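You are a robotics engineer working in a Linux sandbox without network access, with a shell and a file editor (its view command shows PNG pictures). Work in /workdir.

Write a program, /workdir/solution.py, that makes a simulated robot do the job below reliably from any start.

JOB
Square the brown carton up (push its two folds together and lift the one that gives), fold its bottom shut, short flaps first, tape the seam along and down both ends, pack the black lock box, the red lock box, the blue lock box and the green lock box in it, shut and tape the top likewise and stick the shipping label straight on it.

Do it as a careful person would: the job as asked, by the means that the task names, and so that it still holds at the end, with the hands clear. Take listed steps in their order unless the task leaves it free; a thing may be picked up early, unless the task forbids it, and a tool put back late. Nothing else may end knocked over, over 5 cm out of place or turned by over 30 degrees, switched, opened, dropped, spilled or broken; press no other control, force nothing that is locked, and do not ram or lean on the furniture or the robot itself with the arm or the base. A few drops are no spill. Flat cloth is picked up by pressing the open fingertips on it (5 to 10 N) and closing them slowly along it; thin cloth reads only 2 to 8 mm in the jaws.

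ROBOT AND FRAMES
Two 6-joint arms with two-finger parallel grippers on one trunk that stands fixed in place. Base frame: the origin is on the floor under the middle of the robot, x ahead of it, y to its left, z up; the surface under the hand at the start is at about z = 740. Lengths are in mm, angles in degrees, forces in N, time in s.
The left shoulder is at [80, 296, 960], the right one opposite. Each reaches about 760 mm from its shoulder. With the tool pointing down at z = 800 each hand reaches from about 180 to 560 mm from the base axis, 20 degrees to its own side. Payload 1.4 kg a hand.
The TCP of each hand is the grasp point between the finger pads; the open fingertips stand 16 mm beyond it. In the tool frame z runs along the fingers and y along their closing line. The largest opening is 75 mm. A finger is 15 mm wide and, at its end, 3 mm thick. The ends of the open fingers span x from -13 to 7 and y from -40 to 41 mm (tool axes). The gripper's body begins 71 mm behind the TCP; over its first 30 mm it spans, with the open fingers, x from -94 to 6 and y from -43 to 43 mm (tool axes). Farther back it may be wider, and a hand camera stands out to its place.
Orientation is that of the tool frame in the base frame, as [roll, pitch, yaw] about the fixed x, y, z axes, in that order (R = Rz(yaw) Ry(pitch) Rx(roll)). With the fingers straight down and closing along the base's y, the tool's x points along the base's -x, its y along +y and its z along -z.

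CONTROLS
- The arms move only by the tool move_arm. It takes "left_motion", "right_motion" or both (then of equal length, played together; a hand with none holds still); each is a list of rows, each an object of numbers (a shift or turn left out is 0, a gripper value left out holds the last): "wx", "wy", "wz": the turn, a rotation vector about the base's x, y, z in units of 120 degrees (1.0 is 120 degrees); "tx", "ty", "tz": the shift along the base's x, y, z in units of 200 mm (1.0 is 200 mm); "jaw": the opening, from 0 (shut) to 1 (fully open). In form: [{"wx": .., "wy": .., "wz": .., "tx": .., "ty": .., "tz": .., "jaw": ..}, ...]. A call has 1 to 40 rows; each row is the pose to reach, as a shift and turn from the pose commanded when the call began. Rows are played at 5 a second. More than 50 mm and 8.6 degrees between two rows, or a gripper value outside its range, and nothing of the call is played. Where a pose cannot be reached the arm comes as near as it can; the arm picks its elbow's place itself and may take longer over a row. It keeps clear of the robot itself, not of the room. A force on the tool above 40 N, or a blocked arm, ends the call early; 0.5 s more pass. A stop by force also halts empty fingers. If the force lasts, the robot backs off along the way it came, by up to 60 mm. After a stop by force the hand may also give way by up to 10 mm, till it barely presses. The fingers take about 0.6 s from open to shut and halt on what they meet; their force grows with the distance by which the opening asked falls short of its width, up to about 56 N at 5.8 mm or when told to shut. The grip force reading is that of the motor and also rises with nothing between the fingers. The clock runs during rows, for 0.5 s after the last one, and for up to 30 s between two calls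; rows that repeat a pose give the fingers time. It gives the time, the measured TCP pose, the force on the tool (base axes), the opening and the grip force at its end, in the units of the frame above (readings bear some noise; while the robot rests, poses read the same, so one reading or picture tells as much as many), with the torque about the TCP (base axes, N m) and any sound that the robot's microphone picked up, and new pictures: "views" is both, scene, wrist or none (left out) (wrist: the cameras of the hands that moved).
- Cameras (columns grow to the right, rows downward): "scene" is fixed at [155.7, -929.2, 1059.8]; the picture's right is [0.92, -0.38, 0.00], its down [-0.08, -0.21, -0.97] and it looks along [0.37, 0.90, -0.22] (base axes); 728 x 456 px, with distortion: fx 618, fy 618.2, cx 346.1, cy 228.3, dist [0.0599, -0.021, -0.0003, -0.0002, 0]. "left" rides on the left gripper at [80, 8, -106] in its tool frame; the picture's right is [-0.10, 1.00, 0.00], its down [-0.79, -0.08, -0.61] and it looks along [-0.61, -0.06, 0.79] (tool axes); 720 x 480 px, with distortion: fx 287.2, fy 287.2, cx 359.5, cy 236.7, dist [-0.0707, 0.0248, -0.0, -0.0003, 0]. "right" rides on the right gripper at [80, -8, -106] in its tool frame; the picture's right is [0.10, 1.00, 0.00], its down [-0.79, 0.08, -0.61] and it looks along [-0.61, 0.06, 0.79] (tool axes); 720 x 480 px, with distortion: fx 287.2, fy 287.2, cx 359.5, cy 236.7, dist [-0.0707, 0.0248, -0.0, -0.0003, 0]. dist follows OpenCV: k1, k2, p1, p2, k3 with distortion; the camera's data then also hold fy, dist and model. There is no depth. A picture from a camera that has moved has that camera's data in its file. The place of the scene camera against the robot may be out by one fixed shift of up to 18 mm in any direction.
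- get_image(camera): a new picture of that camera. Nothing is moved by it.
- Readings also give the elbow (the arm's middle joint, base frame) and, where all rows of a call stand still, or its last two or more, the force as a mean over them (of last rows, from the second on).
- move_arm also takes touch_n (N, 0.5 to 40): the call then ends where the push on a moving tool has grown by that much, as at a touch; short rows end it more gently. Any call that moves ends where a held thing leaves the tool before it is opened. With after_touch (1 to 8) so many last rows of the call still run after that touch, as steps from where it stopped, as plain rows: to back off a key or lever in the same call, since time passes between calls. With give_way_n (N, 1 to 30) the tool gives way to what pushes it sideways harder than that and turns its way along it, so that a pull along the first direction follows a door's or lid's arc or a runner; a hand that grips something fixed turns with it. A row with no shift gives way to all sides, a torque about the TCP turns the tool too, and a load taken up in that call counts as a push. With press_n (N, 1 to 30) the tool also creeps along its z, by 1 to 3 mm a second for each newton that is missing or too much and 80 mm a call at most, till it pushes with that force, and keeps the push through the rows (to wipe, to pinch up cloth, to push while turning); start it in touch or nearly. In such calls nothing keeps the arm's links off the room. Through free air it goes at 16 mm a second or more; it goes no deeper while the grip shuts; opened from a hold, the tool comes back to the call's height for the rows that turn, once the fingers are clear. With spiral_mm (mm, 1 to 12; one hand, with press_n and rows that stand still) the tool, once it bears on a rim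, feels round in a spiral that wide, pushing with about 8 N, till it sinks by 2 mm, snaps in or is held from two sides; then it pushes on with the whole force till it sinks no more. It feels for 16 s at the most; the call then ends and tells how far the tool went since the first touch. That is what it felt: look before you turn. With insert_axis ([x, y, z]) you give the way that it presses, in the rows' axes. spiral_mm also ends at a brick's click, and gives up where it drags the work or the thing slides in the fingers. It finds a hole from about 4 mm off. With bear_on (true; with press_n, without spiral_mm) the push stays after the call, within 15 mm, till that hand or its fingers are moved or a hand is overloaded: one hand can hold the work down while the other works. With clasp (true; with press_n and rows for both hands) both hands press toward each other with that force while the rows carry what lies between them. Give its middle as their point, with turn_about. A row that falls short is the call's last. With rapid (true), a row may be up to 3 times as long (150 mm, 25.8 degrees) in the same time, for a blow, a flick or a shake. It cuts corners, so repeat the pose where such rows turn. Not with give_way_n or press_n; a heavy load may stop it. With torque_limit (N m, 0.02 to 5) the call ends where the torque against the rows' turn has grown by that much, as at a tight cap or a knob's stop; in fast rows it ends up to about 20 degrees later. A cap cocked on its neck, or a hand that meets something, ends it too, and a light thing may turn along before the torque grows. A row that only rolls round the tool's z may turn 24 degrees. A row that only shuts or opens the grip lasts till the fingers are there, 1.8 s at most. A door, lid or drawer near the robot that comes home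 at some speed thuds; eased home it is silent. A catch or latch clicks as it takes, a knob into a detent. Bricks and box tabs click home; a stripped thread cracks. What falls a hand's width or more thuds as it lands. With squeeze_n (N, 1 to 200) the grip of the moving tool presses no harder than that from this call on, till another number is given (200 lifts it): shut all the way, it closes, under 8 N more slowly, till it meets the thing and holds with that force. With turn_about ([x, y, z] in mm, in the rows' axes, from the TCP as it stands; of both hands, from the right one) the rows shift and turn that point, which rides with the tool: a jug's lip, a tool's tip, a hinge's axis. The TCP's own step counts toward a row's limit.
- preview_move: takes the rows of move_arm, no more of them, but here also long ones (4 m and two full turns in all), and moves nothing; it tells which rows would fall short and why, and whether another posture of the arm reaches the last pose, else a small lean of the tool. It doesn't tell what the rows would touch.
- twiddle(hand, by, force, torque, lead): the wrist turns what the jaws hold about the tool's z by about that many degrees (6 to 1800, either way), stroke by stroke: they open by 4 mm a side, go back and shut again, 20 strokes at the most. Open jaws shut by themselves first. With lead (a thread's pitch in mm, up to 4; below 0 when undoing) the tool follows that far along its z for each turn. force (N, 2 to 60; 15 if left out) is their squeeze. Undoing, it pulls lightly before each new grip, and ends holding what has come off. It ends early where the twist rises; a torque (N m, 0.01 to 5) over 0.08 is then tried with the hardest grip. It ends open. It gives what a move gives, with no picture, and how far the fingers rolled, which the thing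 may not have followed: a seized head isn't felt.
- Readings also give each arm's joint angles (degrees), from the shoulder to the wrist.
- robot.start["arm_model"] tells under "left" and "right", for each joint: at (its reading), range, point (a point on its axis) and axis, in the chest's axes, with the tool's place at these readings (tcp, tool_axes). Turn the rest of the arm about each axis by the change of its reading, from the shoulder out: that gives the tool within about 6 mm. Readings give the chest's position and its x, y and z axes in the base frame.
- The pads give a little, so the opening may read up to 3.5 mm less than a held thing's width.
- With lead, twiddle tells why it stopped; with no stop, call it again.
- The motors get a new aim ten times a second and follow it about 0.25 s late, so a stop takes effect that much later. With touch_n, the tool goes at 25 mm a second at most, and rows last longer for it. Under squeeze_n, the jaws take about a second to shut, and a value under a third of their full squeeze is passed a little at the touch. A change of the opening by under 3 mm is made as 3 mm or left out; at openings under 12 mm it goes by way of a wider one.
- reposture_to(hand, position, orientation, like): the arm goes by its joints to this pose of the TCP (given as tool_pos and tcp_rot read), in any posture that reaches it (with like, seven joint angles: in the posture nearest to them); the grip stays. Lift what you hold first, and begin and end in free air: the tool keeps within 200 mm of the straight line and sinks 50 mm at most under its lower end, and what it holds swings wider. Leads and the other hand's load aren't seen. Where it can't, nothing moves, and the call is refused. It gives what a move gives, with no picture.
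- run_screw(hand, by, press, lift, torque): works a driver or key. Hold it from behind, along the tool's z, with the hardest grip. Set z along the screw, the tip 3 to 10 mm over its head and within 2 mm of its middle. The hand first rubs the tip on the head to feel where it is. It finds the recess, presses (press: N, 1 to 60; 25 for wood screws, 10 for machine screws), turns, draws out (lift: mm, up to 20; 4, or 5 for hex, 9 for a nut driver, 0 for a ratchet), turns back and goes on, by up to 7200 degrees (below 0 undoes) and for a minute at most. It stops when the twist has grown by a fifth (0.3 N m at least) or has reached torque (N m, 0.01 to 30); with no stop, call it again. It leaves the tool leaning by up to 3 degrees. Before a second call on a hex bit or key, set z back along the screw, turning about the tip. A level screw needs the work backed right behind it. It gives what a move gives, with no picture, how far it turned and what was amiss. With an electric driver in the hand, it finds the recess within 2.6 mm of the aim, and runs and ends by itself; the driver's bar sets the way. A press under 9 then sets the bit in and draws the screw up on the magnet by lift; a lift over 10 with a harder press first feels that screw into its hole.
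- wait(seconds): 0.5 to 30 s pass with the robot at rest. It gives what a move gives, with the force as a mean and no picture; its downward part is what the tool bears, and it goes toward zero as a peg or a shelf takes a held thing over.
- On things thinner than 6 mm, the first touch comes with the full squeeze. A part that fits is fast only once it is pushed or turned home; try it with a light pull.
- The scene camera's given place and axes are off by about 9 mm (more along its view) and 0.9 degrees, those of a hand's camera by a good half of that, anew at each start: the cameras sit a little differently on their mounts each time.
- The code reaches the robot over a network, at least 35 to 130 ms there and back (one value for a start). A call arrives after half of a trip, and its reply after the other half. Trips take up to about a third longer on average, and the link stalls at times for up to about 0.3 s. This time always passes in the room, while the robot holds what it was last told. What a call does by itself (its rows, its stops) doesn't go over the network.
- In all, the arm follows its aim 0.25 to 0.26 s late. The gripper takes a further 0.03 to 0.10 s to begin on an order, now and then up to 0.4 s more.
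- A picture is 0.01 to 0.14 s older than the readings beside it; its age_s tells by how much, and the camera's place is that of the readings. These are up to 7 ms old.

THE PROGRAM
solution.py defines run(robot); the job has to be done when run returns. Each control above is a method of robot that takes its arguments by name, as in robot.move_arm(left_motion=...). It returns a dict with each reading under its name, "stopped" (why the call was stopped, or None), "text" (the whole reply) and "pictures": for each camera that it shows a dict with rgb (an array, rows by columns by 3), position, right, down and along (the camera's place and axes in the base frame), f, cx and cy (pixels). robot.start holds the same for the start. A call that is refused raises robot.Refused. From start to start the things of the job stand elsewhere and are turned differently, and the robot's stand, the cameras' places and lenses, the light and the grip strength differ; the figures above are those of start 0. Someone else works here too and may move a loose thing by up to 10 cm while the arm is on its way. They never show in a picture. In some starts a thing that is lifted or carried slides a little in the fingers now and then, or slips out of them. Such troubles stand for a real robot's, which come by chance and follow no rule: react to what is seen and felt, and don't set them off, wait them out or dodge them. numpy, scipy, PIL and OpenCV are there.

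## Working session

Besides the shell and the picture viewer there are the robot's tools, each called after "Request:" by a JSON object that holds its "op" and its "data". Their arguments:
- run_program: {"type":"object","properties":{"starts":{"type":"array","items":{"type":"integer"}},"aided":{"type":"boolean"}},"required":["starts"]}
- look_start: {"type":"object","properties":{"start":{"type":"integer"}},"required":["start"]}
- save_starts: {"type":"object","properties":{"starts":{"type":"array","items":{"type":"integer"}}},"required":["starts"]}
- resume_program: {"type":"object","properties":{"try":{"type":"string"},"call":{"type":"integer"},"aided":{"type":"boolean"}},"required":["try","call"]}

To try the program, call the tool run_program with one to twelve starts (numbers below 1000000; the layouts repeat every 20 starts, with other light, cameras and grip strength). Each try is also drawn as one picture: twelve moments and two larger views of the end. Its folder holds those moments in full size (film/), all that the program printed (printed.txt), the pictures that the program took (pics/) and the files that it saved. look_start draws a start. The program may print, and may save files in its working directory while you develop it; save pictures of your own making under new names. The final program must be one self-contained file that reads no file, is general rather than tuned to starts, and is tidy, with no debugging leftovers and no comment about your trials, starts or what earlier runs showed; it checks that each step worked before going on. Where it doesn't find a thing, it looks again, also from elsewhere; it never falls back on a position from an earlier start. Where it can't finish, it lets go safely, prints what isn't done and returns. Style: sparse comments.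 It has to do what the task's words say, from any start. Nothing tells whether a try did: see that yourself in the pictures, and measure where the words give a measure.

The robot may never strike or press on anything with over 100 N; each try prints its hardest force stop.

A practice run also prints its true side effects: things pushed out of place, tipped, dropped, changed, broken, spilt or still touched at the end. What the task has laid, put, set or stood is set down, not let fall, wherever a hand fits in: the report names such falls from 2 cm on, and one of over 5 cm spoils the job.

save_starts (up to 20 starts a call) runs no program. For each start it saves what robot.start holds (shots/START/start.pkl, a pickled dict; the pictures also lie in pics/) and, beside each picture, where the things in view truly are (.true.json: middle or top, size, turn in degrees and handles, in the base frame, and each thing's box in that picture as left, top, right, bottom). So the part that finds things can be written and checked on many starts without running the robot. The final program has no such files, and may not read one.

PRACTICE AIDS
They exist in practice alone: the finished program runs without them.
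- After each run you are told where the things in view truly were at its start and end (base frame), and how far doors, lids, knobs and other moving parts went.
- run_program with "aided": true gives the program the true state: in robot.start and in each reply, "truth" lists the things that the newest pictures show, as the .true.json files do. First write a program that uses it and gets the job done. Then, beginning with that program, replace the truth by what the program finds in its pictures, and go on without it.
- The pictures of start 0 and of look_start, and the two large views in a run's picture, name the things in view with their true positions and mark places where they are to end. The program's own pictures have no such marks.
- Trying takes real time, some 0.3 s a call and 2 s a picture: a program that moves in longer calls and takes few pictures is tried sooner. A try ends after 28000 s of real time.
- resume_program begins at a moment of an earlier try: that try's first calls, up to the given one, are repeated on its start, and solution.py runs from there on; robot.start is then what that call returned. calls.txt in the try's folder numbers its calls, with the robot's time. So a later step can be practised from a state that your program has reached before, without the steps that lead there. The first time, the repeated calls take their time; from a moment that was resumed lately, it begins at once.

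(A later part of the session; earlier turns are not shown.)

```bash
cd /workdir/dev; cat core.py vision.py space.py
```

```text
import numpy as np
import cv2
from scipy.optimize import least_squares
from scipy.spatial.transform import Rotation

HANDS = ('left', 'right')
X, Y, Z = np.eye(3)
norm = np.linalg.norm


def unit(v):
    return np.asarray(v, float) / norm(v, axis=-1, keepdims=True)


def turn(axis, deg=None):
    v = np.asarray(axis, float) if deg is None else unit(axis) * np.asarray(deg, float)[..., None]
    return Rotation.from_rotvec(v.reshape(-1, 3), degrees=True).as_matrix().reshape(v.shape + (3,))


def rotvec(R):
    return Rotation.from_matrix(R.reshape(-1, 3, 3)).as_rotvec(degrees=True).reshape(R.shape[:-1])


def pose(p=(0, 0, 0), R=np.eye(3)):
    p = np.asarray(p, float)
    T = np.zeros(np.broadcast_shapes(p.shape[:-1], R.shape[:-2]) + (4, 4))
    T[..., :3, :3], T[..., :3, 3], T[..., 3, 3] = R, p, 1
    return T


def inv(T):
    R = T[..., :3, :3].swapaxes(-1, -2)
    return pose(-(R @ T[..., :3, 3:])[..., 0], R)


def apply(T, pts):
    pts = np.asarray(pts, float)
    if T.ndim == 2:
        return pts @ T[:3, :3].T + T[:3, 3]
    return (T[..., :3, :3] @ pts[..., None])[..., 0] + T[..., :3, 3]


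def shifted(T, d):
    return pose(T[..., :3, 3] + d, T[..., :3, :3])


def blend(A, B, a):
    a = np.asarray(a, float)[..., None]
    return pose(A[:3, 3] * (1 - a) + B[:3, 3] * a, turn(a * rotvec(B[:3, :3] @ A[:3, :3].T)) @ A[:3, :3])


def apart(A, B):
    cos = ((A[..., :3, :3] * B[..., :3, :3]).sum((-1, -2)) - 1) / 2
    return norm(A[..., :3, 3] - B[..., :3, 3], axis=-1), np.degrees(np.arccos(np.clip(cos, -1, 1)))


def axes(z, x=None, y=None):
    z = unit(z)
    if x is not None:
        y = np.cross(z, x)
    x = unit(np.cross(y, z))
    return np.c_[x, np.cross(z, x), z]


def heading(deg):
    return np.array([np.cos(np.radians(deg)), np.sin(np.radians(deg)), 0.])


def bearing(v):
    return np.degrees(np.arctan2(v[1], v[0]))


def wrap(deg, period=360.):
    return (deg + period / 2) % period - period / 2


def combinations(*values):
    return [a.ravel() for a in np.meshgrid(*values, indexing='ij')]


DOWN = axes(-Z, x=-X)
LOW = np.array([-148., -88, 2, -88, 2, -118])
HIGH = np.array([173., 118, 175, 88, 178, 118])
SIDE = {'left': 1., 'right': -1.}
WRIST_TO_TCP = np.array([44., 0., 166.3])


def hinge(p, k, deg):
    T = np.zeros(np.shape(deg) + (4, 4))
    i, j = (k + 1) % 3, (k + 2) % 3
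    T[..., i, i] = T[..., j, j] = np.cos(np.radians(deg))
    T[..., j, i] = np.sin(np.radians(deg))
    T[..., i, j] = -T[..., j, i]
    T[..., k, k], T[..., :3, 3], T[..., 3, 3] = 1, p, 1
    return T


FLANGE = pose(R=turn(Y, 90)) @ pose(WRIST_TO_TCP)


def chain(hand, q):
    """The frames of an arm's six links and of its tool."""
    s, q = SIDE[hand], np.moveaxis(q, -1, 0)
    out = [hinge([60, 300 * s, 960], 2, -s * q[0])]
    for joint in (([20, 0, 0], 1, q[1]), ([0, 0, 264], 1, q[2] - 90), ([245, 0, 60], 1, q[3]),
                  ([74, 0, 0], 2, s * (q[4] - 90)), ([0, 0, 0], 0, -s * q[5])):
        out.append(out[-1] @ hinge(*joint))
    return out + [out[-1] @ FLANGE]


def fk(hand, q):
    return chain(hand, q)[-1]


def ik(hand, T):
    """Joint angles for a tool pose, and by how much (mm) the arm could still stretch."""
    s = SIDE[hand]
    x, y, z = np.moveaxis(apply(T, -WRIST_TO_TCP) - [60, 300 * s, 960], -1, 0)
    yaw = np.arctan2(y, x)
    L = hinge(0, 2, -np.degrees(yaw)) @ T
    side = np.arcsin(np.clip(L[..., 1, 2], -1, 1))
    pitch = np.arctan2(-L[..., 2, 2], L[..., 0, 2])
    roll = np.arctan2(L[..., 1, 0], L[..., 1, 1])
    r, z = np.hypot(x, y) - 20 - 74 * np.cos(pitch), z + 74 * np.sin(pitch)
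    d, fore = np.hypot(r, z), np.hypot(245, 60)
    spare = 264 + fore - d
    d = np.clip(d, 20, 264 + fore)
    q1 = np.arctan2(r, z) - np.arccos(np.clip((264 ** 2 + d * d - fore ** 2) / (528 * d), -1, 1))
    q2 = np.arccos(np.clip((d * d - 264 ** 2 - fore ** 2) / (528 * fore), -1, 1)) + np.arctan2(60, 245)
    q = np.degrees(np.stack([-s * yaw, q1, q2, wrap(pitch - q1 - q2 + np.pi / 2, 2 * np.pi), np.pi / 2 + s * side, -s * roll], -1))
    return q, spare


LINK_MASSES = ((1, [0, 0, 132], 1.47), (2, [122, 0, 50], .98), (3, [50, 0, 20], .47), (4, [20, 0, 0], .4),
               (5, [90, 0, 0], .5), (6, [80, 0, -106], .08))


def joint_axes(hand, frames):
    s = SIDE[hand]
    local = (-s * Z, Y, Y, Y, s * Z, -s * X)
    return np.stack([T[..., :3, :3] @ a for T, a in zip(frames, local)], -2), np.stack([T[..., :3, 3] for T in frames[:6]], -2)


def weight_torques(hand, q, load=None):
    frames = chain(hand, q)
    A, O = joint_axes(hand, frames)
    tau = 0
    for link, centre, mass in LINK_MASSES + ((load,) if load else ()):
        r = apply(frames[link], centre)[..., None, :] - O
        tau = tau + 9.81e-3 * mass * (A[..., 1] * r[..., 0] - A[..., 0] * r[..., 1]) * (np.arange(6) <= link)
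    return tau


class ArmModel:
    """Maps motor readings to true poses: joint offsets (6), camera mount (6), joint give per N m (6), base (6)."""
    MEAN = np.array([0.] * 12 + [0, .05, .05, .5, .9, 1.] + [0, -.9, 0, 0, 0, 0])
    SPREAD = np.array([3, 2, 2, 4, 3, 6] + [.5] * 3 + [3.5] * 3 + [1e-3, .04, .08, .3, .4, .3] + [.5, .5, 1e-3] + [30.] * 3)

    def __init__(self, hand):
        self.hand = hand
        self.par = self.MEAN.copy()
        self.load = None

    def base(self):
        foot = pose([60, 300 * SIDE[self.hand], 960])
        return foot @ pose(self.par[21:], turn(self.par[18:21])) @ inv(foot)

    def error(self, q):
        return self.par[:6] + self.par[12:18] * weight_torques(self.hand, q, self.load)

    def placed(self, q):
        return self.base() @ fk(self.hand, q + self.error(q))

    def true(self, read):
        return self.placed(ik(self.hand, read)[0])

    def joints(self, true):
        q = ik(self.hand, inv(self.base()) @ true)[0]
        return q - self.error(q - self.par[:6])

    def room(self, true):
        """Degrees left to the nearest joint limit; negative where the pose is out of reach."""
        q, spare = ik(self.hand, inv(self.base()) @ true)
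        q = q - self.par[:6]
        return np.min([(q - LOW).min(-1), (HIGH - q).min(-1), np.where(spare < 0, spare - 8, 99), q[..., 2] - 22], 0)

    def camera(self, read, told):
        mount = inv(read) @ told
        return self.true(read) @ mount @ pose(self.par[9:12], turn(self.par[6:9]))


TABLE = 740.


def finger_hulls(width):
    out = []
    for s in (1, -1):
        y = s * width / 2
        out.append(np.array([[x, y + s * t, z] for x, t, z in (
            (5, 0, 17), (-8, 0, 17), (5, 3, 17), (-8, 3, 17), (8, 0, -66), (8, 29, -66), (-60, 0, -60), (-60, 29, -60))]))
    return out


class View:
    """One picture with its camera's pose in the base frame."""

    def __init__(self, pic, hand=None, read=None, width=75.):
        U, _, Vt = np.linalg.svd(np.c_[pic['right'], pic['down'], pic['along']])
        self.told = pose(pic['position'], U @ Vt)
        self.T = self.told
        self.rgb = np.ascontiguousarray(pic['rgb'][..., :3])
        self.f = np.array([pic['f'], pic.get('fy', pic['f'])])
        self.c = np.array([pic['cx'], pic['cy']])
        self.dist = np.array(pic.get('dist', [0] * 5), float)
        self.hand, self.read = hand, read
        self.free = np.full(self.rgb.shape[:2], 255, np.uint8)
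        if hand:
            self.hide(read, finger_hulls(width), 7)
            self.free[355:] = 0

    def hide(self, T, hulls, margin=0):
        for pts in hulls:
            P = apply(T, pts)
            a = np.linspace(0, 1, 9)[:, None, None, None]
            u = self.project((P[:, None] * a + P[None] * (1 - a)).reshape(-1, 3))
            u = u[u[:, 0] > -5e3]
            if len(u) > 2:
                hull = cv2.convexHull(u.astype(np.int32))
                cv2.fillConvexPoly(self.free, hull, 0)
                if margin:
                    cv2.polylines(self.free, [hull], True, 0, 2 * margin)

    def project(self, P):
        Q = (np.asarray(P, float) - self.T[:3, 3]) @ self.T[:3, :3]
        x = Q[..., :2] / np.maximum(Q[..., 2:], 1)
        r2 = (x * x).sum(-1, keepdims=True)
        k = self.dist
        u = x * (1 + r2 * (k[0] + r2 * k[1])) * self.f + self.c
        u[(r2[..., 0] > (5 if self.hand else 1.3)) | (Q[..., 2] < 10)] = -1e4
        return u

    def rays(self, u):
        K = np.array([[self.f[0], 0, self.c[0]], [0, self.f[1], self.c[1]], [0, 0, 1]])
        x = cv2.undistortPointsIter(np.asarray(u, float).reshape(-1, 1, 2), K, self.dist, None, None, (3, 30, 1e-6))[:, 0]
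        return np.c_[x, np.ones(len(x))] @ self.T[:3, :3].T

    def on_level(self, u, z):
        d = self.rays(u)
        return self.T[:3, 3] + d * (z - self.T[2, 3]) / np.minimum(d[:, 2:], -1e-3)

    def sample(self, P, image=None):
        u = self.project(P).astype(np.float32)
        shape = u.shape[:-1]
        u = u.reshape(-1, shape[-1], 2)
        val = cv2.remap(self.rgb if image is None else image, u, None, cv2.INTER_LINEAR)
        return val.reshape(shape + val.shape[2:]), cv2.remap(self.free, u, None, cv2.INTER_NEAREST).reshape(shape) > 0


def level_grid(z, step, lo=(50, -700), hi=(950, 560)):
    x, y = np.meshgrid(np.arange(lo[0], hi[0], step), np.arange(hi[1], lo[1], -step))
    return np.dstack([x, y, np.full(x.shape, z)]).astype(float)


def features(view, grid, sift):
    grey, seen = view.sample(grid, cv2.cvtColor(view.rgb, cv2.COLOR_RGB2GRAY))
    grey = (255 * (grey / 255.) ** .7).astype(np.uint8)
    keys, desc = sift.detectAndCompute(grey, cv2.erode(seen.astype(np.uint8), np.ones((11, 11))))
    if len(keys) < 10:
        return None
    pt = np.array([k.pt for k in keys]) - .25
    P = grid[0, 0] + pt[:, :1] * (grid[0, 1] - grid[0, 0]) + pt[:, 1:] * (grid[1, 0] - grid[0, 0])
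    Q = apply(inv(view.T), P)
    return P, Q[:, :2] / Q[:, 2:], desc


def feature_tracks(views):
    grid, sift, matcher = level_grid(765, 1.), cv2.SIFT_create(1200, contrastThreshold=.015), cv2.BFMatcher()
    found = [features(v, grid, sift) for v in views]
    group = {}
    for i, a in enumerate(found):
        for j, b in enumerate(found[:i]):
            if a is None or b is None:
                continue
            pairs = np.array([(m.queryIdx, m.trainIdx) for m, n in matcher.knnMatch(a[2], b[2], 2)
                              if m.distance < .72 * n.distance], int).reshape(-1, 2)
            pairs = pairs[np.linalg.norm(a[0][pairs[:, 0]] - b[0][pairs[:, 1]], axis=1) < 160]
            if len(pairs) < 12:
                continue
            good = cv2.findEssentialMat(a[1][pairs[:, 0]], b[1][pairs[:, 1]], np.eye(3), cv2.RANSAC, .999, .003)[1]
            if good is None or good.sum() < 10:
                continue
            for m, n in pairs[good.ravel() > 0]:
                both = group.get((i, m), {(i, m)}) | group.get((j, n), {(j, n)})
                if len({k for k, _ in both}) == len(both):
                    group.update({k: both for k in both})
    tracks = [sorted(t) for k, t in group.items() if k == min(t) and len(t) >= 3]
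    cam = np.array([i for t in tracks for i, _ in t], int)
    point = np.array([n for n, t in enumerate(tracks) for _ in t], int)
    seen = np.array([found[i][1][k] for t in tracks for i, k in t])
    return cam, point, seen, np.array([np.mean([found[i][0][k] for i, k in t], 0) for t in tracks])


def known_levels(P, usable):
    """Heights of the points that lie on the box tops or the label, NaN for the others."""
    levels = np.array([TABLE + 36, TABLE + 75.3])
    slopes = np.radians(np.arange(-2.4, 2.5, .2))
    best = (-1, None)
    for a in slopes:
        for b in slopes:
            z = P[:, 2] - a * (P[:, 0] - 450) - b * (P[:, 1] - 100)
            off = np.abs(z[None, :, None] - np.arange(-20, 20, .7)[:, None, None] - levels)
            score = (np.exp(-off.min(2) ** 2 / 3) * usable).sum(1)
            if score.max() > best[0]:
                best = (score.max(), off[score.argmax()])
    return np.where(usable & (best[1].min(1) < 2.5), levels[best[1].argmin(1)], np.nan)


def calibrate(views, arms):
    """Bundle adjustment of the hand pictures, with the cameras tied to the arm models."""
    cam, point, seen, P = feature_tracks(views)
    if len(P) < 60:
        return None
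    n, m, k = len(views), len(P), len(ArmModel.MEAN)
    slack = np.zeros((n, 6))
    spread = np.r_[ArmModel.SPREAD, ArmModel.SPREAD, np.tile([.12] * 3 + [.6] * 3, n)]
    level = np.full(m, np.nan)
    M, G, drift = np.c_[np.zeros((6 * n, 2 * k)), np.eye(6 * n)], np.zeros((n, 3, 2 * k + 6 * n)), np.zeros((n, 3))
    share = np.array([[v.hand == h for v in views] for h in HANDS], float)
    share /= share.sum(1, keepdims=True)
    for it in range(40):
        for i, v in enumerate(views):
            arm = arms[v.hand]
            T, tip = arm.camera(v.read, v.told), arm.true(v.read)[:3, 3]
            drift[i] = tip - v.read[:3, 3]
            for j in range(k if it % 10 == 0 else 0):
                arm.par[j] += .01
                B, column = arm.camera(v.read, v.told), HANDS.index(v.hand) * k + j
                G[i, :, column] = 100 * (arm.true(v.read)[:3, 3] - tip)
                arm.par[j] -= .01
                M[6 * i:6 * i + 6, column] = 100 * np.r_[rotvec(B[:3, :3] @ T[:3, :3].T), B[:3, 3] - T[:3, 3]]
            v.T = pose(T[:3, 3] + slack[i, 3:], turn(slack[i, :3]) @ T[:3, :3])
        T = np.array([v.T for v in views])[cam]
        D = P[point] - T[:, :3, 3]
        Q = np.einsum('nij,ni->nj', T[:, :3, :3], D)
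        Q[:, 2] = np.maximum(Q[:, 2], 30)
        r = 287 * (Q[:, :2] / Q[:, 2:] - seen)
        w = 6 / (1 + (r * r).sum(1) / max(.5, 25 * .8 ** it) ** 2)
        Jq = np.zeros((len(r), 2, 3))
        Jq[:, 0, 0] = Jq[:, 1, 1] = 287 / Q[:, 2]
        Jq[:, :, 2] = -287 * Q[:, :2] / Q[:, 2:] ** 2
        Jp = Jq @ T[:, :3, :3].transpose(0, 2, 1)
        Jc = np.concatenate([np.radians(np.cross(Jp, D[:, None])), -Jp], 2)
        Wc, Wp = (w[:, None, None] * J.transpose(0, 2, 1) for J in (Jc, Jp))
        U, V, W = np.zeros((n, 6, n, 6)), np.tile(np.eye(3) * 1e-4, (m, 1, 1)), np.zeros((n, 6, m, 3))
        gc, gp = np.zeros((n, 6)), np.zeros((m, 3))
        np.add.at(U, (cam, slice(None), cam), Wc @ Jc)
        np.add.at(V, point, Wp @ Jp)
        W[cam, :, point] = Wc @ Jp
        np.add.at(gc, cam, (Wc @ r[..., None])[..., 0])
        np.add.at(gp, point, (Wp @ r[..., None])[..., 0])
        sound = np.bincount(point, np.linalg.norm(r, axis=1) < 1.2, m) >= 3
        if it == 26:
            level = known_levels(P, sound)
        dz = np.nan_to_num(P[:, 2] - level)
        wz = np.isfinite(level) / (1 + dz ** 2 / max(1, 15 * .6 ** (it - 26)) ** 2)
        V[:, 2, 2] += wz
        gp[:, 2] += wz * dz
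        V, W = np.linalg.inv(V), W.reshape(6 * n, m, 3)
        WV = np.einsum('apj,pjk->apk', W, V).reshape(6 * n, -1)
        W = W.reshape(6 * n, -1)
        H = M.T @ (U.reshape(6 * n, -1) - WV @ W.T) @ M + np.diag(spread ** -2)
        mean = np.einsum('hn,nij->hij', share, G).reshape(6, -1) / 5
        H += mean.T @ mean
        off = np.concatenate([arms[h].par - ArmModel.MEAN for h in HANDS] + [slack.ravel()])
        step = -np.linalg.solve(H, M.T @ (gc.ravel() - WV @ gp.ravel()) + off / spread ** 2 + mean.T @ (share @ drift).ravel() / 5)
        P = P - np.einsum('pjk,pk->pj', V, gp + (W.T @ M @ step).reshape(m, 3))
        for i, h in enumerate(HANDS):
            arms[h].par += step[i * k:i * k + k]
        slack += step[2 * k:].reshape(n, 6)
    good = np.linalg.norm(r, axis=1) < 1.2
    return {'points': P[sound], 'levelled': np.isfinite(level).sum(), 'per view': np.bincount(cam, good, n), 'fit': good.mean(),
            'doubt': np.sqrt(np.diag(np.linalg.inv(H)))[:2 * k].reshape(2, k), 'slack': slack}


def finger_balls(width):
    rows = ((14, 2, 4.5, -4), (7, 2.5, 4, -11), (0, 3, 3.5, -17), (-10, 4.5, 2, -26), (-21, 6, .5, -35), (-39, 10, -3, -58), (-56, 12, -5, -88))
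    return np.array([[x, s * (width / 2 + r), z, r] for z, r, a, b in rows for x in np.linspace(a, b, int((a - b) / (r + 9)) + 2) for s in (1, -1)])


def hand_balls(hand, width):
    """Spheres (x, y, z, radius) that cover the gripper and its camera, in the tool frame."""
    rail = [[x, y, -76, 11] for x in np.linspace(-84, -4, 5) for y in (-33, -11, 11, 33)]
    motor = [[-44, 0, z, 30] for z in (-112, -138, -166)] + [[-84, 0, -96, 14]]
    camera = [[x, 4 * SIDE[hand], -118, 7] for x in (-5, 15, 35, 55)] + [[88, 8 * SIDE[hand], -116, 21]]
    return np.r_[finger_balls(width), rail, motor, camera]


LINK_BALLS = ((1, [[0, 0, z, 42] for z in (70, 135, 200, 264)]), (2, [[x, 0, 63, 41] for x in (50, 100, 150, 200, 240)]),
              (3, [[0, 0, 0, 42], [30, 0, 35, 39], [58, 0, 63, 39], [74, 0, 35, 30], [74, 0, 75, 30]]))


def balls(hand, T, on_tool):
    frames = chain(hand, ik(hand, T)[0])[:6] + [T]
    parts = [(frames[link][..., None, :, :], np.array(b, float)) for link, b in LINK_BALLS + ((6, on_tool),)]
    return np.concatenate([apply(F, b[:, :3]) for F, b in parts], -2), np.concatenate([b[:, 3] for F, b in parts])


def guarded(P, r):
    """The robot's own guard takes the links to be thicker than they are."""
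    return P, r + 18 * (np.arange(len(r)) < 14)


def block(T, lo, hi):
    lo, hi = np.array(lo, float), np.array(hi, float)
    return T @ pose((lo + hi) / 2), (hi - lo) / 2


def block_gap(P, r, frame, half):
    d = np.abs(apply(inv(frame), P)) - half
    return (norm(np.maximum(d, 0), axis=-1) + np.minimum(d.max(-1), 0) - r).min(-1)


def ball_gap(P, r, Q, s):
    d = (P * P).sum(-1)[..., None] + (Q * Q).sum(-1)[..., None, :] - 2 * P @ Q.swapaxes(-1, -2)
    return (np.sqrt(np.maximum(d, 0)) - r[:, None] - s).min((-1, -2))


FURNITURE = {'table': block(pose(), [-500, -1500, 0], [1500, 1500, TABLE]),
             'platform': block(pose(), [-200, -420, 0], [163, 420, 912]),
             'trunk': block(pose(), [-200, -200, 900], [30, 200, 1500]),
             'left foot': block(pose([60, 300, 900]), [-55, -55, 0], [55, 55, 100]),
             'right foot': block(pose([60, -300, 900]), [-55, -55, 0], [55, 55, 100])}
```

```bash
cd /workdir/dev; cat motion.py
```

```text
STIFFNESS = np.array([80., 80, 80, 10, 10, 10])
STICTION = np.array([.25, .7, .6, .65, .6, .45])
TIP = np.array([-1.5, 0, 16.5])


class Failed(Exception):
    pass


class Stopped(Failed):
    pass


def facing(yaw=0, tilt=0, side=0, roll=0):
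    """Tool axes: fingers down, tilted forward, swung to the left, rolled, and all that turned about the vertical."""
    return turn(Z, yaw) @ turn(X, side) @ turn(-Y, tilt) @ DOWN @ turn(Z, roll)


def tip_at(p, R, point=TIP):
    return pose(p, R) @ pose(-np.asarray(point, float))


class Arm(ArmModel):
    """An arm's wanted joints, with the leads that make up for joint friction and for the force to be exerted."""

    def __init__(self, hand, read):
        super().__init__(hand)
        self.read = self.aim = read
        self.q = ik(hand, read)[0]
        self.lead, self.push, self.point = np.zeros(6), np.zeros(3), TIP
        self.width, self.held = 75., np.zeros((0, 4))

    @property
    def now(self):
        q = ik(self.hand, self.read)[0]
        return self.placed(q - self.par[12:18] * (self.lever(q) @ self.push))

    @property
    def goal(self):
        return self.placed(self.q)

    @property
    def tip(self):
        return apply(self.now, self.point)

    def balls(self, T, width=None):
        return balls(self.hand, T, np.r_[hand_balls(self.hand, self.width if width is None else width), self.held])

    def lever(self, q):
        frames = chain(self.hand, q)
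        A, O = joint_axes(self.hand, frames)
        return np.cross(A, apply(frames[6], self.point) - O) / 1000

    def borne(self, q):
        return weight_torques(self.hand, q) - weight_torques(self.hand, q, self.load) if self.load else 0

    def step(self, q, push):
        self.lead = np.clip(self.lead + 2 * (q - self.q), -.8 * STICTION, .8 * STICTION)
        self.q, self.push = q, push
        torque = self.lever(q) @ push
        ahead = np.degrees((torque + self.borne(q)) / STIFFNESS) + self.par[12:18] * torque
        return fk(self.hand, np.clip(q + self.lead + ahead, LOW, HIGH))

    def exerted(self):
        """The force on the surroundings, from how far the joints trail their aim."""
        q = ik(self.hand, self.read)[0]
        torque = STIFFNESS * np.radians(ik(self.hand, self.aim)[0] - q - self.lead) - self.borne(q)
        w = 1 / (STIFFNESS * np.radians(STICTION))
        return np.linalg.lstsq(self.lever(q) * w[:, None], torque * w, rcond=None)[0]

    def rest(self):
        self.aim, self.q = self.read, ik(self.hand, self.read)[0]
        self.lead, self.push = np.zeros(6), np.zeros(3)

    def within_reach(self, T):
        room = self.room(T)
        if room.min() < 0:
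            raise Failed(f'the {self.hand} hand cannot reach {T[room.argmin(), :3, 3].round()}')
        return self.joints(T)


class Body:
    """Both arms, moved in the true base frame."""

    def __init__(self, robot):
        self.robot, self.reply = robot, robot.start
        self.arms = {h: Arm(h, self.reading(h)) for h in HANDS}
        self.left, self.right = self.arms['left'], self.arms['right']
        self.blocks = dict(FURNITURE)

    def reading(self, h):
        return pose(self.reply[h + '_tool_pos'], Rotation.from_euler('xyz', self.reply[h + '_tcp_rot'], degrees=True).as_matrix())

    def take(self, reply):
        self.reply = reply
        for h, arm in self.arms.items():
            arm.read, arm.width = self.reading(h), reply[h + '_gripper_width']

    def view(self, h):
        arm = self.arms[h]
        view = View(self.reply['pictures'][h], h, arm.read, arm.width)
        view.T = arm.camera(view.read, view.told)
        return view

    def other(self, h):
        return self.right if h == 'left' else self.left

    def arm_gap(self, left, right, widths=(None, None)):
        """Room between the arms, both as they truly stand and as the robot's own guard reckons."""
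        pairs = list(zip((self.left, self.right), (left, right), widths))
        true = [arm.balls(T, w) for arm, T, w in pairs]
        read = [arm.balls(fk(arm.hand, arm.joints(T)), w) for arm, T, w in pairs]
        return np.minimum(ball_gap(*true[0], *true[1]), ball_gap(*guarded(*read[0]), *guarded(*read[1])) - 10)

    def clearance(self, h, T, skip=(), width=None, alone=False):
        P, r = self.arms[h].balls(T, width)
        gaps = [block_gap(P[..., 4:, :], r[4:], *b) for name, b in self.blocks.items() if not name.startswith(skip)]
        gaps.append(ball_gap(P[..., :4, :], r[:4], P[..., 9:, :], r[9:]) + 10)
        if not alone:
            gaps.append(ball_gap(*guarded(P, r), *guarded(*self.other(h).balls(self.other(h).goal))) - 15)
        return np.min(gaps, 0)

    def play(self, paths, jaw=None, push=None, hold=0, views=None, **options):
        n = max(len(p) for p in paths.values())
        aims = {}
        for h, path in paths.items():
            arm = self.arms[h]
            before, after = arm.push, np.asarray((push or {}).get(h, arm.push), float)
            aims[h] = [arm.step(path[min(i, len(path) - 1)], before + (after - before) * min(1, (i + 1) / n)) for i in range(n + hold)]
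        rows, last = [], {h: self.arms[h].aim for h in paths}
        for i in range(n + hold):
            parts = int(max(max(np.array(apart(last[h], aims[h][i])) / [49, 8.4]) for h in paths)) + 1
            rows += [{h: blend(last[h], aims[h][i], (k + 1) / parts) for h in paths} for k in range(parts)]
            last = rows[-1]
        for k in range(0, len(rows), 40):
            args = dict(options, views=views) if views and k + 40 >= len(rows) else dict(options)
            for h in paths:
                arm, args[h + '_motion'] = self.arms[h], []
                A = arm.aim
                for row in rows[k:k + 40]:
                    arm.aim = T = row[h]
                    v = np.r_[rotvec(T[:3, :3] @ A[:3, :3].T) / 120, (T[:3, 3] - A[:3, 3]) / 200]
                    args[h + '_motion'].append(dict(zip(('wx', 'wy', 'wz', 'tx', 'ty', 'tz'), map(float, v))))
                    if h in (jaw or {}):
                        args[h + '_motion'][-1]['jaw'] = float(np.clip(jaw[h] / 75, 0, 1))
            self.take(self.robot.move_arm(**args))
            if self.reply['stopped'] or any('out of reach' in key for key in self.reply):
                for h in paths:
                    self.arms[h].rest()
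                raise Stopped(self.reply['stopped'] or 'an arm fell short of its aim')

    def go(self, left=None, right=None, speed=150., spin=38., rows=1, **options):
        """Straight moves through the given poses; two hands keep step with each other."""
        goals = {h: np.concatenate([[self.arms[h].goal], np.reshape(g, (-1, 4, 4))]) for h, g in zip(HANDS, (left, right)) if g is not None}
        steps = [apart(g[:-1], g[1:]) for g in goals.values()]
        times = np.r_[0, np.cumsum(np.max([np.maximum(d / speed, a / spin) for d, a in steps], 0) + 1e-4)]
        at = np.interp(np.linspace(0, times[-1], max(int(5 * times[-1]) + 1, rows) + 1)[1:], times, np.arange(len(times)))
        index = np.minimum(at.astype(int), len(times) - 2)
        return self.play({h: self.arms[h].within_reach(np.array([blend(g[i], g[i + 1], a - i) for i, a in zip(index, at)]))
                          for h, g in goals.items()}, **options)

    def stay(self, *hands, **options):
        return self.play({h: [self.arms[h].q] for h in hands}, **options)

    def above(self, h, height):
        """The hand's pose raised, and leant as far as its reach demands."""
        arm = self.arms[h]
        out = np.cross(unit((arm.goal[:3, 3] - [60, 300 * SIDE[h], 0]) * [1, 1, 0]), Z)
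        T = pose(arm.goal[:3, 3] + height * Z, turn(out, np.arange(0, 31, 3)) @ arm.goal[:3, :3])
        return T[np.argmax(np.minimum(arm.room(T), 3))]

    def between(self, h, a, b, speed=230., spin=40.):
        T = fk(h, np.linspace(a, b, 11))
        d, turned = apart(T[:-1], T[1:])
        return np.linspace(a, b, int(50 * max(d.max() / speed, turned.max() / spin)) + 2)[1:]

    def route(self, h, goal, skip=(), width=None):
        for margin in (22, 12, 5):
            path = self.search(h, goal, skip, width, margin)
            if path is not None:
                return path
        raise Failed(f'no free way for the {h} hand to {goal[:3, 3].round()}')

    def search(self, h, goal, skip, width, margin):
        """The shortest free way in joint space over at most two out of many random stops."""
        arm, rng = self.arms[h], np.random.default_rng(margin)
        ends = np.array([arm.goal, goal])
        a, b = arm.q, arm.within_reach(ends[1:])[0]
        clear = lambda q: self.clearance(h, arm.placed(q), skip, width)
        need = min(margin, clear(np.array([a, b])).min() - 3)
        if clear(self.between(h, a, b, 80, 20)).min() >= need:
            return self.between(h, a, b)

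        def passable(A, B):
            A, B = np.broadcast_arrays(A, B)
            ok = np.ones(len(A), bool)
            for t in (8, 1, 15, 4, 12, 2, 6, 10, 14, 3, 5, 7, 9, 11, 13):
                if ok.any():
                    ok[ok] = clear(A[ok] + (B - A)[ok] * t / 16) >= need
            return ok

        T = blend(*ends, np.clip(rng.uniform(-.6, 1.6, 240), 0, 1))
        shift = rng.uniform(0, 160, (240, 1)) * Z - rng.uniform(0, 70, (240, 1)) * T[:, :3, 2] + rng.normal(0, 35, (240, 3))
        T = pose(T[:, :3, 3] + shift, turn(rng.normal(0, 8, (240, 3))) @ T[:, :3, :3])
        loose = a + (b - a) * rng.random((120, 1)) + rng.normal(0, 1, (120, 6)) * rng.uniform(5, 35, (120, 1))
        stops = np.r_[arm.joints(T[arm.room(T) > 0]), loose[((loose > LOW + 5) & (loose < HIGH - 8)).all(1) & (loose[:, 2] > 25)]]
        stops = stops[clear(stops) > need]
        A, B = np.r_[[a], stops[passable(a, stops)]], np.r_[[b], stops[passable(b, stops)]]
        far = lambda d: norm(d * [2, 2, 1.5, 1, 1, .7], axis=-1)
        order = np.argsort((far(A - a)[:, None] + far(A[:, None] - B) + far(B - b)).ravel())
        for part in (order[:80], order[80:1600:12], rng.permutation(order)[:200]):
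            i, j = np.divmod(part, len(B))
            ok = passable(A[i], B[j])
            for p, q in zip(A[i[ok]], B[j[ok]]):
                legs = [leg for leg in ((a, p), (p, q), (q, b)) if far(leg[0] - leg[1]) > 0]
                if all(clear(self.between(h, *leg, 80, 20)).min() >= need - 2 for leg in legs):
                    return np.concatenate([self.between(h, *leg) for leg in legs])
        return None

    def travel(self, left=None, right=None, skip=(), **options):
        """Free moves round all known things; both hands at once where their ways stay apart."""
        goals = {h: g for h, g in zip(HANDS, (left, right)) if g is not None}
        widths = {h: max(self.arms[h].width, options.get('jaw', {}).get(h, 0)) for h in goals}
        if len(goals) == 1:
            return self.play({h: self.route(h, g, skip, widths[h]) for h, g in goals.items()}, **options)
        first = max(HANDS, key=lambda h: self.clearance(h, goals[h], skip))
        second, arm = self.other(first).hand, self.arms[first]
        paths, q = {first: self.route(first, goals[first], skip, widths[first])}, arm.q
        try:
            arm.q = paths[first][-1]
            paths[second] = self.route(second, goals[second], skip, widths[second])
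        finally:
            arm.q = q
        for delay in range(0, len(paths[first]) + 4, 4):
            both = {first: paths[first], second: np.r_[np.tile(self.arms[second].q, (delay, 1)), paths[second]]}
            rows = np.arange(max(map(len, both.values())))
            gap = self.arm_gap(*[self.arms[h].placed(both[h][np.minimum(rows, len(both[h]) - 1)]) for h in HANDS])
            if gap.min() >= min(25, gap[0], gap[-1]) - 2:
                break
        return self.play(both, **options)

    def park(self, *hands, **options):
        self.travel(**{h: pose([240, 330 * SIDE[h], 990], facing(0, 15)) for h in hands}, **options)
```

```bash
cd /workdir/dev; cat job.py
```

```text
LONG, WIDE, TALL, FLAP, CARD = 223., 153., 91., 75., 3.5
SIDES = (0, 90, 180, 270)


def carton_pose(x, y, yaw, height=None):
    """The middle of the carton's walls, z toward the end that is worked on: standing, or (no height) lying with that end toward the robot."""
    if height is None:
        return pose([x, y, TABLE + (WIDE + CARD) / 2], turn(Z, yaw) @ turn(Y, -90))
    return pose([x, y, TABLE + height], turn(Z, yaw))


def flap_pose(side, angle):
    """A flap's frame in the carton's: origin on its crease, z toward its edge, x outward. Side is the wall's bearing."""
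    across, up = (WIDE / 2, TALL / 2) if side % 180 == 0 else (LONG / 2, TALL / 2 - CARD)
    return pose(R=turn(Z, side)) @ pose([across, 0, up], turn(-Y, angle))


LOOKS = ((330, 330, 1010, 0, 12, 0, 0), (300, 400, 1000, 40, 15, 0, 0), (330, 300, 980, -50, 20, 0, 0), (400, 330, 950, -75, 40, 0, 0),
         (380, 200, 930, -17, 5, 0, 100), (430, 200, 980, -20, 30, -25, 0), (500, 100, 940, -24, 45, 0, 90), (380, 60, 960, -30, 20, 10, 0),
         (320, 120, 1030, -10, 30, 0, 0), (420, 120, 960, 35, 25, 0, 0), (370, 40, 920, -40, 5, 0, -100), (480, 40, 940, -32, 45, 0, -90),
         (330, 240, 920, 0, 25, -30, 0))


class Job(Body):
    def survey(self, looks=LOOKS):
        """Pictures of the table from many sides, which also tell how the arms truly stand."""
        views = [self.view(h) for h in HANDS]
        self.blocks['unknown'] = block(pose(), [-500, -900, 0], [900, 900, TABLE + 110])
        for i in range(len(looks)):
            goals = {}
            for h, k in (('right', i), ('left', (i + 6) % len(looks))):
                x, y, z, yaw, tilt, side, roll = looks[k]
                s = SIDE[h]
                goals[h] = pose([x, y * s, z], facing(yaw * s, tilt, side * s, roll * s))
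            self.travel(**goals, hold=2, jaw={h: 0 for h in HANDS}, views='wrist')
            views += [self.view(h) for h in HANDS]
        del self.blocks['unknown']
        self.fit = calibrate(views, self.arms)
        return views

    def square(self, C):
        """C: the flat carton's lower long wall, x toward the top flaps, y toward the fold at its end."""
        self.blocks['carton'] = block(C, [-122, -262, 0], [122, 112, 13])
        tilt, side, roll, y = combinations([28, 36, 45], np.arange(-50, 31, 10), [90, -90], [10, 40, 70, 95])
        way = np.array([[-135, 0, 40], [-135, 0, 6], [-116, 0, 6], [-114, 0, 3]])
        pins = C @ tip_at(way + y[:, None, None] * Y, facing(0, tilt, side, roll)[:, None])
        i, score = self.best('left', pins, ('carton', 'table'), 0, 4 * (roll > 0) - tilt / 10 - np.abs(side + 15) / 8 - np.abs(y - 40) / 30)
        print('pin', tilt[i], side[i], roll[i], y[i], score)
        if score < 0:
            raise Failed('no room to hold the flat carton down')
        pin = pins[i]

        def on_wall(angle, x, R):
            angle = np.asarray(angle, float)
            c, s = np.cos(np.radians(angle)), np.sin(np.radians(angle))
            r, out = np.interp(angle, [0, 45, 90, 110], [154.5, 149, 142, 138]), np.interp(angle, [0, 6, 45, 90], [1, 6, 7, 6])
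            p = np.stack([0 * c, -109.5 - r * c - out * s, 4 + r * s - out * c], -1)
            return C @ tip_at(p + x * X, turn(X, np.interp(angle, [20, 90], [0, 10])) @ R)

        self.travel(left=pin[0], jaw={'left': 0})
        self.go(left=pin[1], speed=60)
        self.go(left=pin[2], speed=25)
        self.go(left=pin[3], speed=5, push={'left': -12 * Z})
        tilt, side, yaw, x = combinations([-10, 0, 10, 20, 30, 40], [3, 10], [-30, -15, 0, 15, 30], [-30, -15, 0, 15, 30])
        R = facing(yaw, tilt, side)
        arcs = on_wall([0, 10, 30, 60, 90, 115, 135], x[:, None, None], R[:, None])
        i, score = self.best('right', arcs, ('carton', 'table'), 0, -np.abs(yaw) / 6 - np.abs(tilt - 10) / 12 - np.abs(x + 15) / 20, False)
        print('lift', tilt[i], side[i], yaw[i], x[i], score)
        if score < 0:
            raise Failed('no room to lift the fold of the carton')
        at = lambda *angles: on_wall(angles, x[i], R[i])
        start = shifted(at(0)[0], -6 * C[:3, 1])
        self.travel(right=shifted(start, 65 * Z), jaw={'right': 0})
        self.go(right=start, speed=60)
        self.go(right=at(0), speed=10, push={'right': 4 * unit(pin[3, :3, 3] * [1, 1, 0] - start[:3, 3] * [1, 1, 0])})
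        self.go(right=at(6, 12, 20, 30), speed=35)
        self.go(right=at(40, 50, 60), speed=60, push={'right': C[:3, 1]})
        self.state()
        top, low = 133, 60
        for attempt in range(5):
            self.go(right=at(*np.linspace(low, top, 8)[1:]), speed=110, hold=25, push={'right': -Z})
            self.state()
            low = 62
            self.go(right=at(*np.linspace(top, low, 8)[1:]), speed=70, hold=2, push={'right': 0 * Z})
            self.state()
            angle = self.wall_angle()
            if angle > 87:
                break
            top = min(top + (90 - angle) * .5, 145)
        self.go(left=shifted(pin[3], -70 * pin[3, :3, 2]), right=shifted(self.right.goal, 40 * Z), push={'left': 0 * Z})
        del self.blocks['carton']
        self.put_carton(carton_pose(*C[:2, 3], bearing(C[:3, 0])))

    def put_carton(self, K, flaps=(0, 0, 0, 0), below=FLAP):
        self.carton, self.flaps, self.below = K, dict(zip(SIDES, flaps)), below
        self.blocks['carton inside'] = block(K, [-WIDE / 2, -LONG / 2, -TALL / 2 - below], [WIDE / 2, LONG / 2, TALL / 2])
        for side, angle in self.flaps.items():
            half = (LONG if side % 180 == 0 else WIDE) / 2
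            self.blocks[f'carton wall {side}'] = block(K @ flap_pose(side, 0), [-2, -half, -TALL - below], [2, half, 0])
            self.blocks[f'carton flap {side:03}'] = block(K @ flap_pose(side, angle), [-2, 2 - half, 0], [2, half - 2, FLAP])

    def outline(self):
        return np.transpose(combinations([-WIDE / 2 - 2, WIDE / 2 + 2], [-LONG / 2 - 2, LONG / 2 + 2], [-TALL / 2 - self.below, TALL / 2 + FLAP]))

    def ranked(self, h, T, skip=(), width=None, bonus=0., alone=True, most=15, count=200):
        """The tool paths T[i] that are within reach and free, best first, with their scores."""
        room = np.minimum(self.arms[h].room(T).min(1), 15)
        steady = np.abs(np.diff(ik(h, T)[0], axis=1)).max((1, 2), initial=0) < 45
        order = np.argsort(-room - bonus)
        order = order[((room > 2) & steady)[order]]
        found = []
        for k in range(0, min(len(order), 1600), 40):
            i = order[k:k + 40]
            gap = self.clearance(h, T[i], skip, width, alone).min(1)
            found += [(min(r, g / most * 15) + b, j) for j, r, g, b in zip(i, room[i], gap, (bonus + 0 * room)[i]) if g > 0]
            if len(found) >= count:
                break
        return sorted(found, reverse=True)

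    def pair(self, paths, ranks, widths=(0, 0)):
        """Of two hands' ranked paths, the best two that keep apart."""
        pairs = sorted(((a + b, i, j) for a, i in ranks['left'] for b, j in ranks['right']), reverse=True)
        pairs = np.array(pairs[:60] + pairs[60::max(len(pairs) // 240, 1)]).reshape(-1, 3)
        best = (-999, None, None)
        for k in range(0, len(pairs), 20):
            score, i, j = pairs[k:k + 20].T
            i, j = i.astype(int), j.astype(int)
            gap = self.arm_gap(paths['left'][i], paths['right'][j], widths).min(1)
            score = np.where(gap > 4, score + np.minimum(gap, 20), -999)
            best = max(best, (score.max(), i[score.argmax()], j[score.argmax()]), key=lambda b: b[0])
        return best

    def on_flap(self, side, angles, along, R, r=60.):
        """Tool poses with the shut fingertips on the outside of a flap."""
        F = self.carton @ flap_pose(side, np.asarray(angles, float))
        return tip_at(apply(F, np.stack(np.broadcast_arrays(6., along, r), -1)), R, [-1.5, 0, 12])

    def fold_pair(self, sides, top):
        angles = np.r_[-22, -22, np.linspace(0, top, 6)]
        inward, sideways, roll, along, change = combinations(np.arange(-40, 41, 10), np.arange(-40, 41, 10), np.arange(0, 360, 30), [0], [0, .5])
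        lean = 1 - change[:, None] * np.clip(angles / top, 0, 1)
        R = turn(Y, inward[:, None] * lean) @ turn(X, sideways[:, None] * lean) @ (DOWN @ turn(Z, roll))[:, None]
        bonus = -np.abs(inward - 10) / 10 - np.abs(sideways) / 10 - np.abs(along) / 20
        options = []
        for order in (sides, sides[::-1]):
            paths, ranks = {}, {}
            for h, side in zip(HANDS, order):
                paths[h] = self.on_flap(side, angles, along[:, None], self.carton[:3, :3] @ turn(Z, side) @ R)
                paths[h][:, 0, 2, 3] += 40
                ranks[h] = self.ranked(h, paths[h], ('carton inside', *(f'carton flap {s:03}' for s in sides)), 0, bonus, count=60)
            score, i, j = self.pair(paths, ranks)
            print(order, score, len(ranks['left']), len(ranks['right']), [(inward[k], sideways[k], roll[k], along[k], change[k]) for k in (i, j) if k is not None])
            options.append((score, order, i, j))
        score, order, i, j = max(options, key=lambda o: o[0])
        if i is None:
            raise Failed('no room to fold the flaps')

        def at(*angles):
            out = {}
            for h, side, k in zip(HANDS, order, (i, j)):
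                lean = 1 - change[k] * np.clip(np.array(angles) / top, 0, 1)
                R = turn(Y, inward[k] * lean) @ turn(X, sideways[k] * lean) @ DOWN @ turn(Z, roll[k])
                out[h] = self.on_flap(side, angles, along[k], self.carton[:3, :3] @ turn(Z, side) @ R)
            return out
        self.pushing = dict(zip(HANDS, order))
        return at

    def bend(self, at, angles, force):
        """Pushes two flaps over step by step, each time with the force that the last step took."""
        forces = {h: force for h in HANDS}
        for a in angles:
            inward = {h: -(self.carton @ flap_pose(side, a))[:3, 0] for h, side in self.pushing.items()}
            self.go(**at(a), speed=45, push={h: inward[h] * forces[h] for h in HANDS}, hold=1)
            felt = np.mean([self.arms[h].exerted() @ inward[h] for h in HANDS])
            forces = {h: np.clip(.5 * forces[h] + .5 * felt, .5 * force, 2 * force) for h in HANDS}
            self.state(self.count, a, round(felt, 1), [(self.arms[h].tip - apply(self.arms[h].goal, TIP)) @ (self.carton @ flap_pose(side, a))[:3, :3] for h, side in self.pushing.items()])

    def best(self, h, T, skip=(), width=None, bonus=0., alone=True):
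        """Of the tool paths T[i], the index and score of the one with most room to joint limits and to things."""
        room = self.arms[h].room(T).min(1)
        score = np.where(room > 2, np.minimum(room, 15), -999.)
        for i in np.argsort(-score - bonus)[:300]:
            if score[i] > 0:
                jump = np.abs(np.diff(ik(h, T[i])[0], axis=0)).max(initial=0)
                score[i] = min(score[i], self.clearance(h, T[i], skip, width, alone).min()) + 1000 - 99 * (jump > 45)
        score = score - 1000
        i = np.argmax(score + bonus)
        return i, score[i]

    def stand_up(self, goal, sag=4.):
        """Takes the lying carton by its upper long flap, lets it swing under the hand and stands it at the goal."""
        K, t = self.carton, np.linspace(0, 1, 9)[1:]
        corners = self.outline()
        start = bearing(K[:3, 1]) - 90
        y, swing, roll, off, way_round = combinations([-50, -25, 0, 25, 50], np.arange(-45, 46, 15), [90, -90], [0, -10, -20], [0, 1])
        yaws = (bearing(goal[:3, 0]) - start) % 180 - np.array([[0], [180]])
        path = pose(blend(K, goal, t)[:, :3, 3], turn(Z, start + np.interp(t, [.2, 1], [0, 1]) * yaws) @ turn(Y, 90 * t - 90))
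        path = shifted(path, (TABLE + np.interp(t, [.3, .6], [0, 15]) - apply(path[:, :, None], corners)[..., 2].min(-1))[..., None] * Z)
        ends = pose(goal[:3, 3], path[:, -1:, :3, :3])
        bend = np.interp(t, [0, .4], [-12, -sag])
        grips = pose(y[:, None] * Y + 54 * Z, turn(X, swing) @ DOWN @ turn(Z, roll))
        first = K @ pose(flap_pose(0, 0)[:3, 3]) @ pose(54 * Z, turn(-Y, off)) @ pose(-54 * Z) @ grips
        carried = (np.concatenate([path, ends, ends], 1) @ flap_pose(0, np.r_[bend, -sag, 0]))[way_round] @ grips[:, None]
        ways = np.concatenate([(first @ pose(-55 * Z))[:, None], first[:, None], carried, carried[:, -1:] @ pose(-45 * Z)], 1)
        found = {h: self.best(h, ways, 'carton', 20, off / 4 - np.abs(y) / 20 - np.abs(swing) / 20) for h in HANDS}
        h = max(HANDS, key=lambda h: found[h][1] + off[found[h][0]] / 4)
        i, score = found[h]
        print('stand', found, h, y[i], swing[i], roll[i], off[i], yaws[way_round[i]])
        if score < 0:
            for h in HANDS:
                r = self.arms[h].room(ways); print(h, (r > 0).sum(0), r[r.min(1).argmax()])
            raise Failed('no way to stand the carton up')
        way = ways[i]
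        self.travel(**{h: way[0]}, jaw={h: 36})
        self.go(**{h: way[1]}, speed=60)
        self.stay(h, jaw={h: 0}, hold=4, squeeze_n=25)
        self.state()
        self.go(**{h: way[2:-3]}, speed=100, spin=30, hold=3)
        self.state()
        self.go(**{h: way[-3]}, speed=30)
        self.state()
        self.go(**{h: way[-2]}, spin=20, hold=2)
        self.state()
        self.stay(h, jaw={h: 36}, hold=3)
        self.go(**{h: way[-1]}, speed=80)
        self.state()
```

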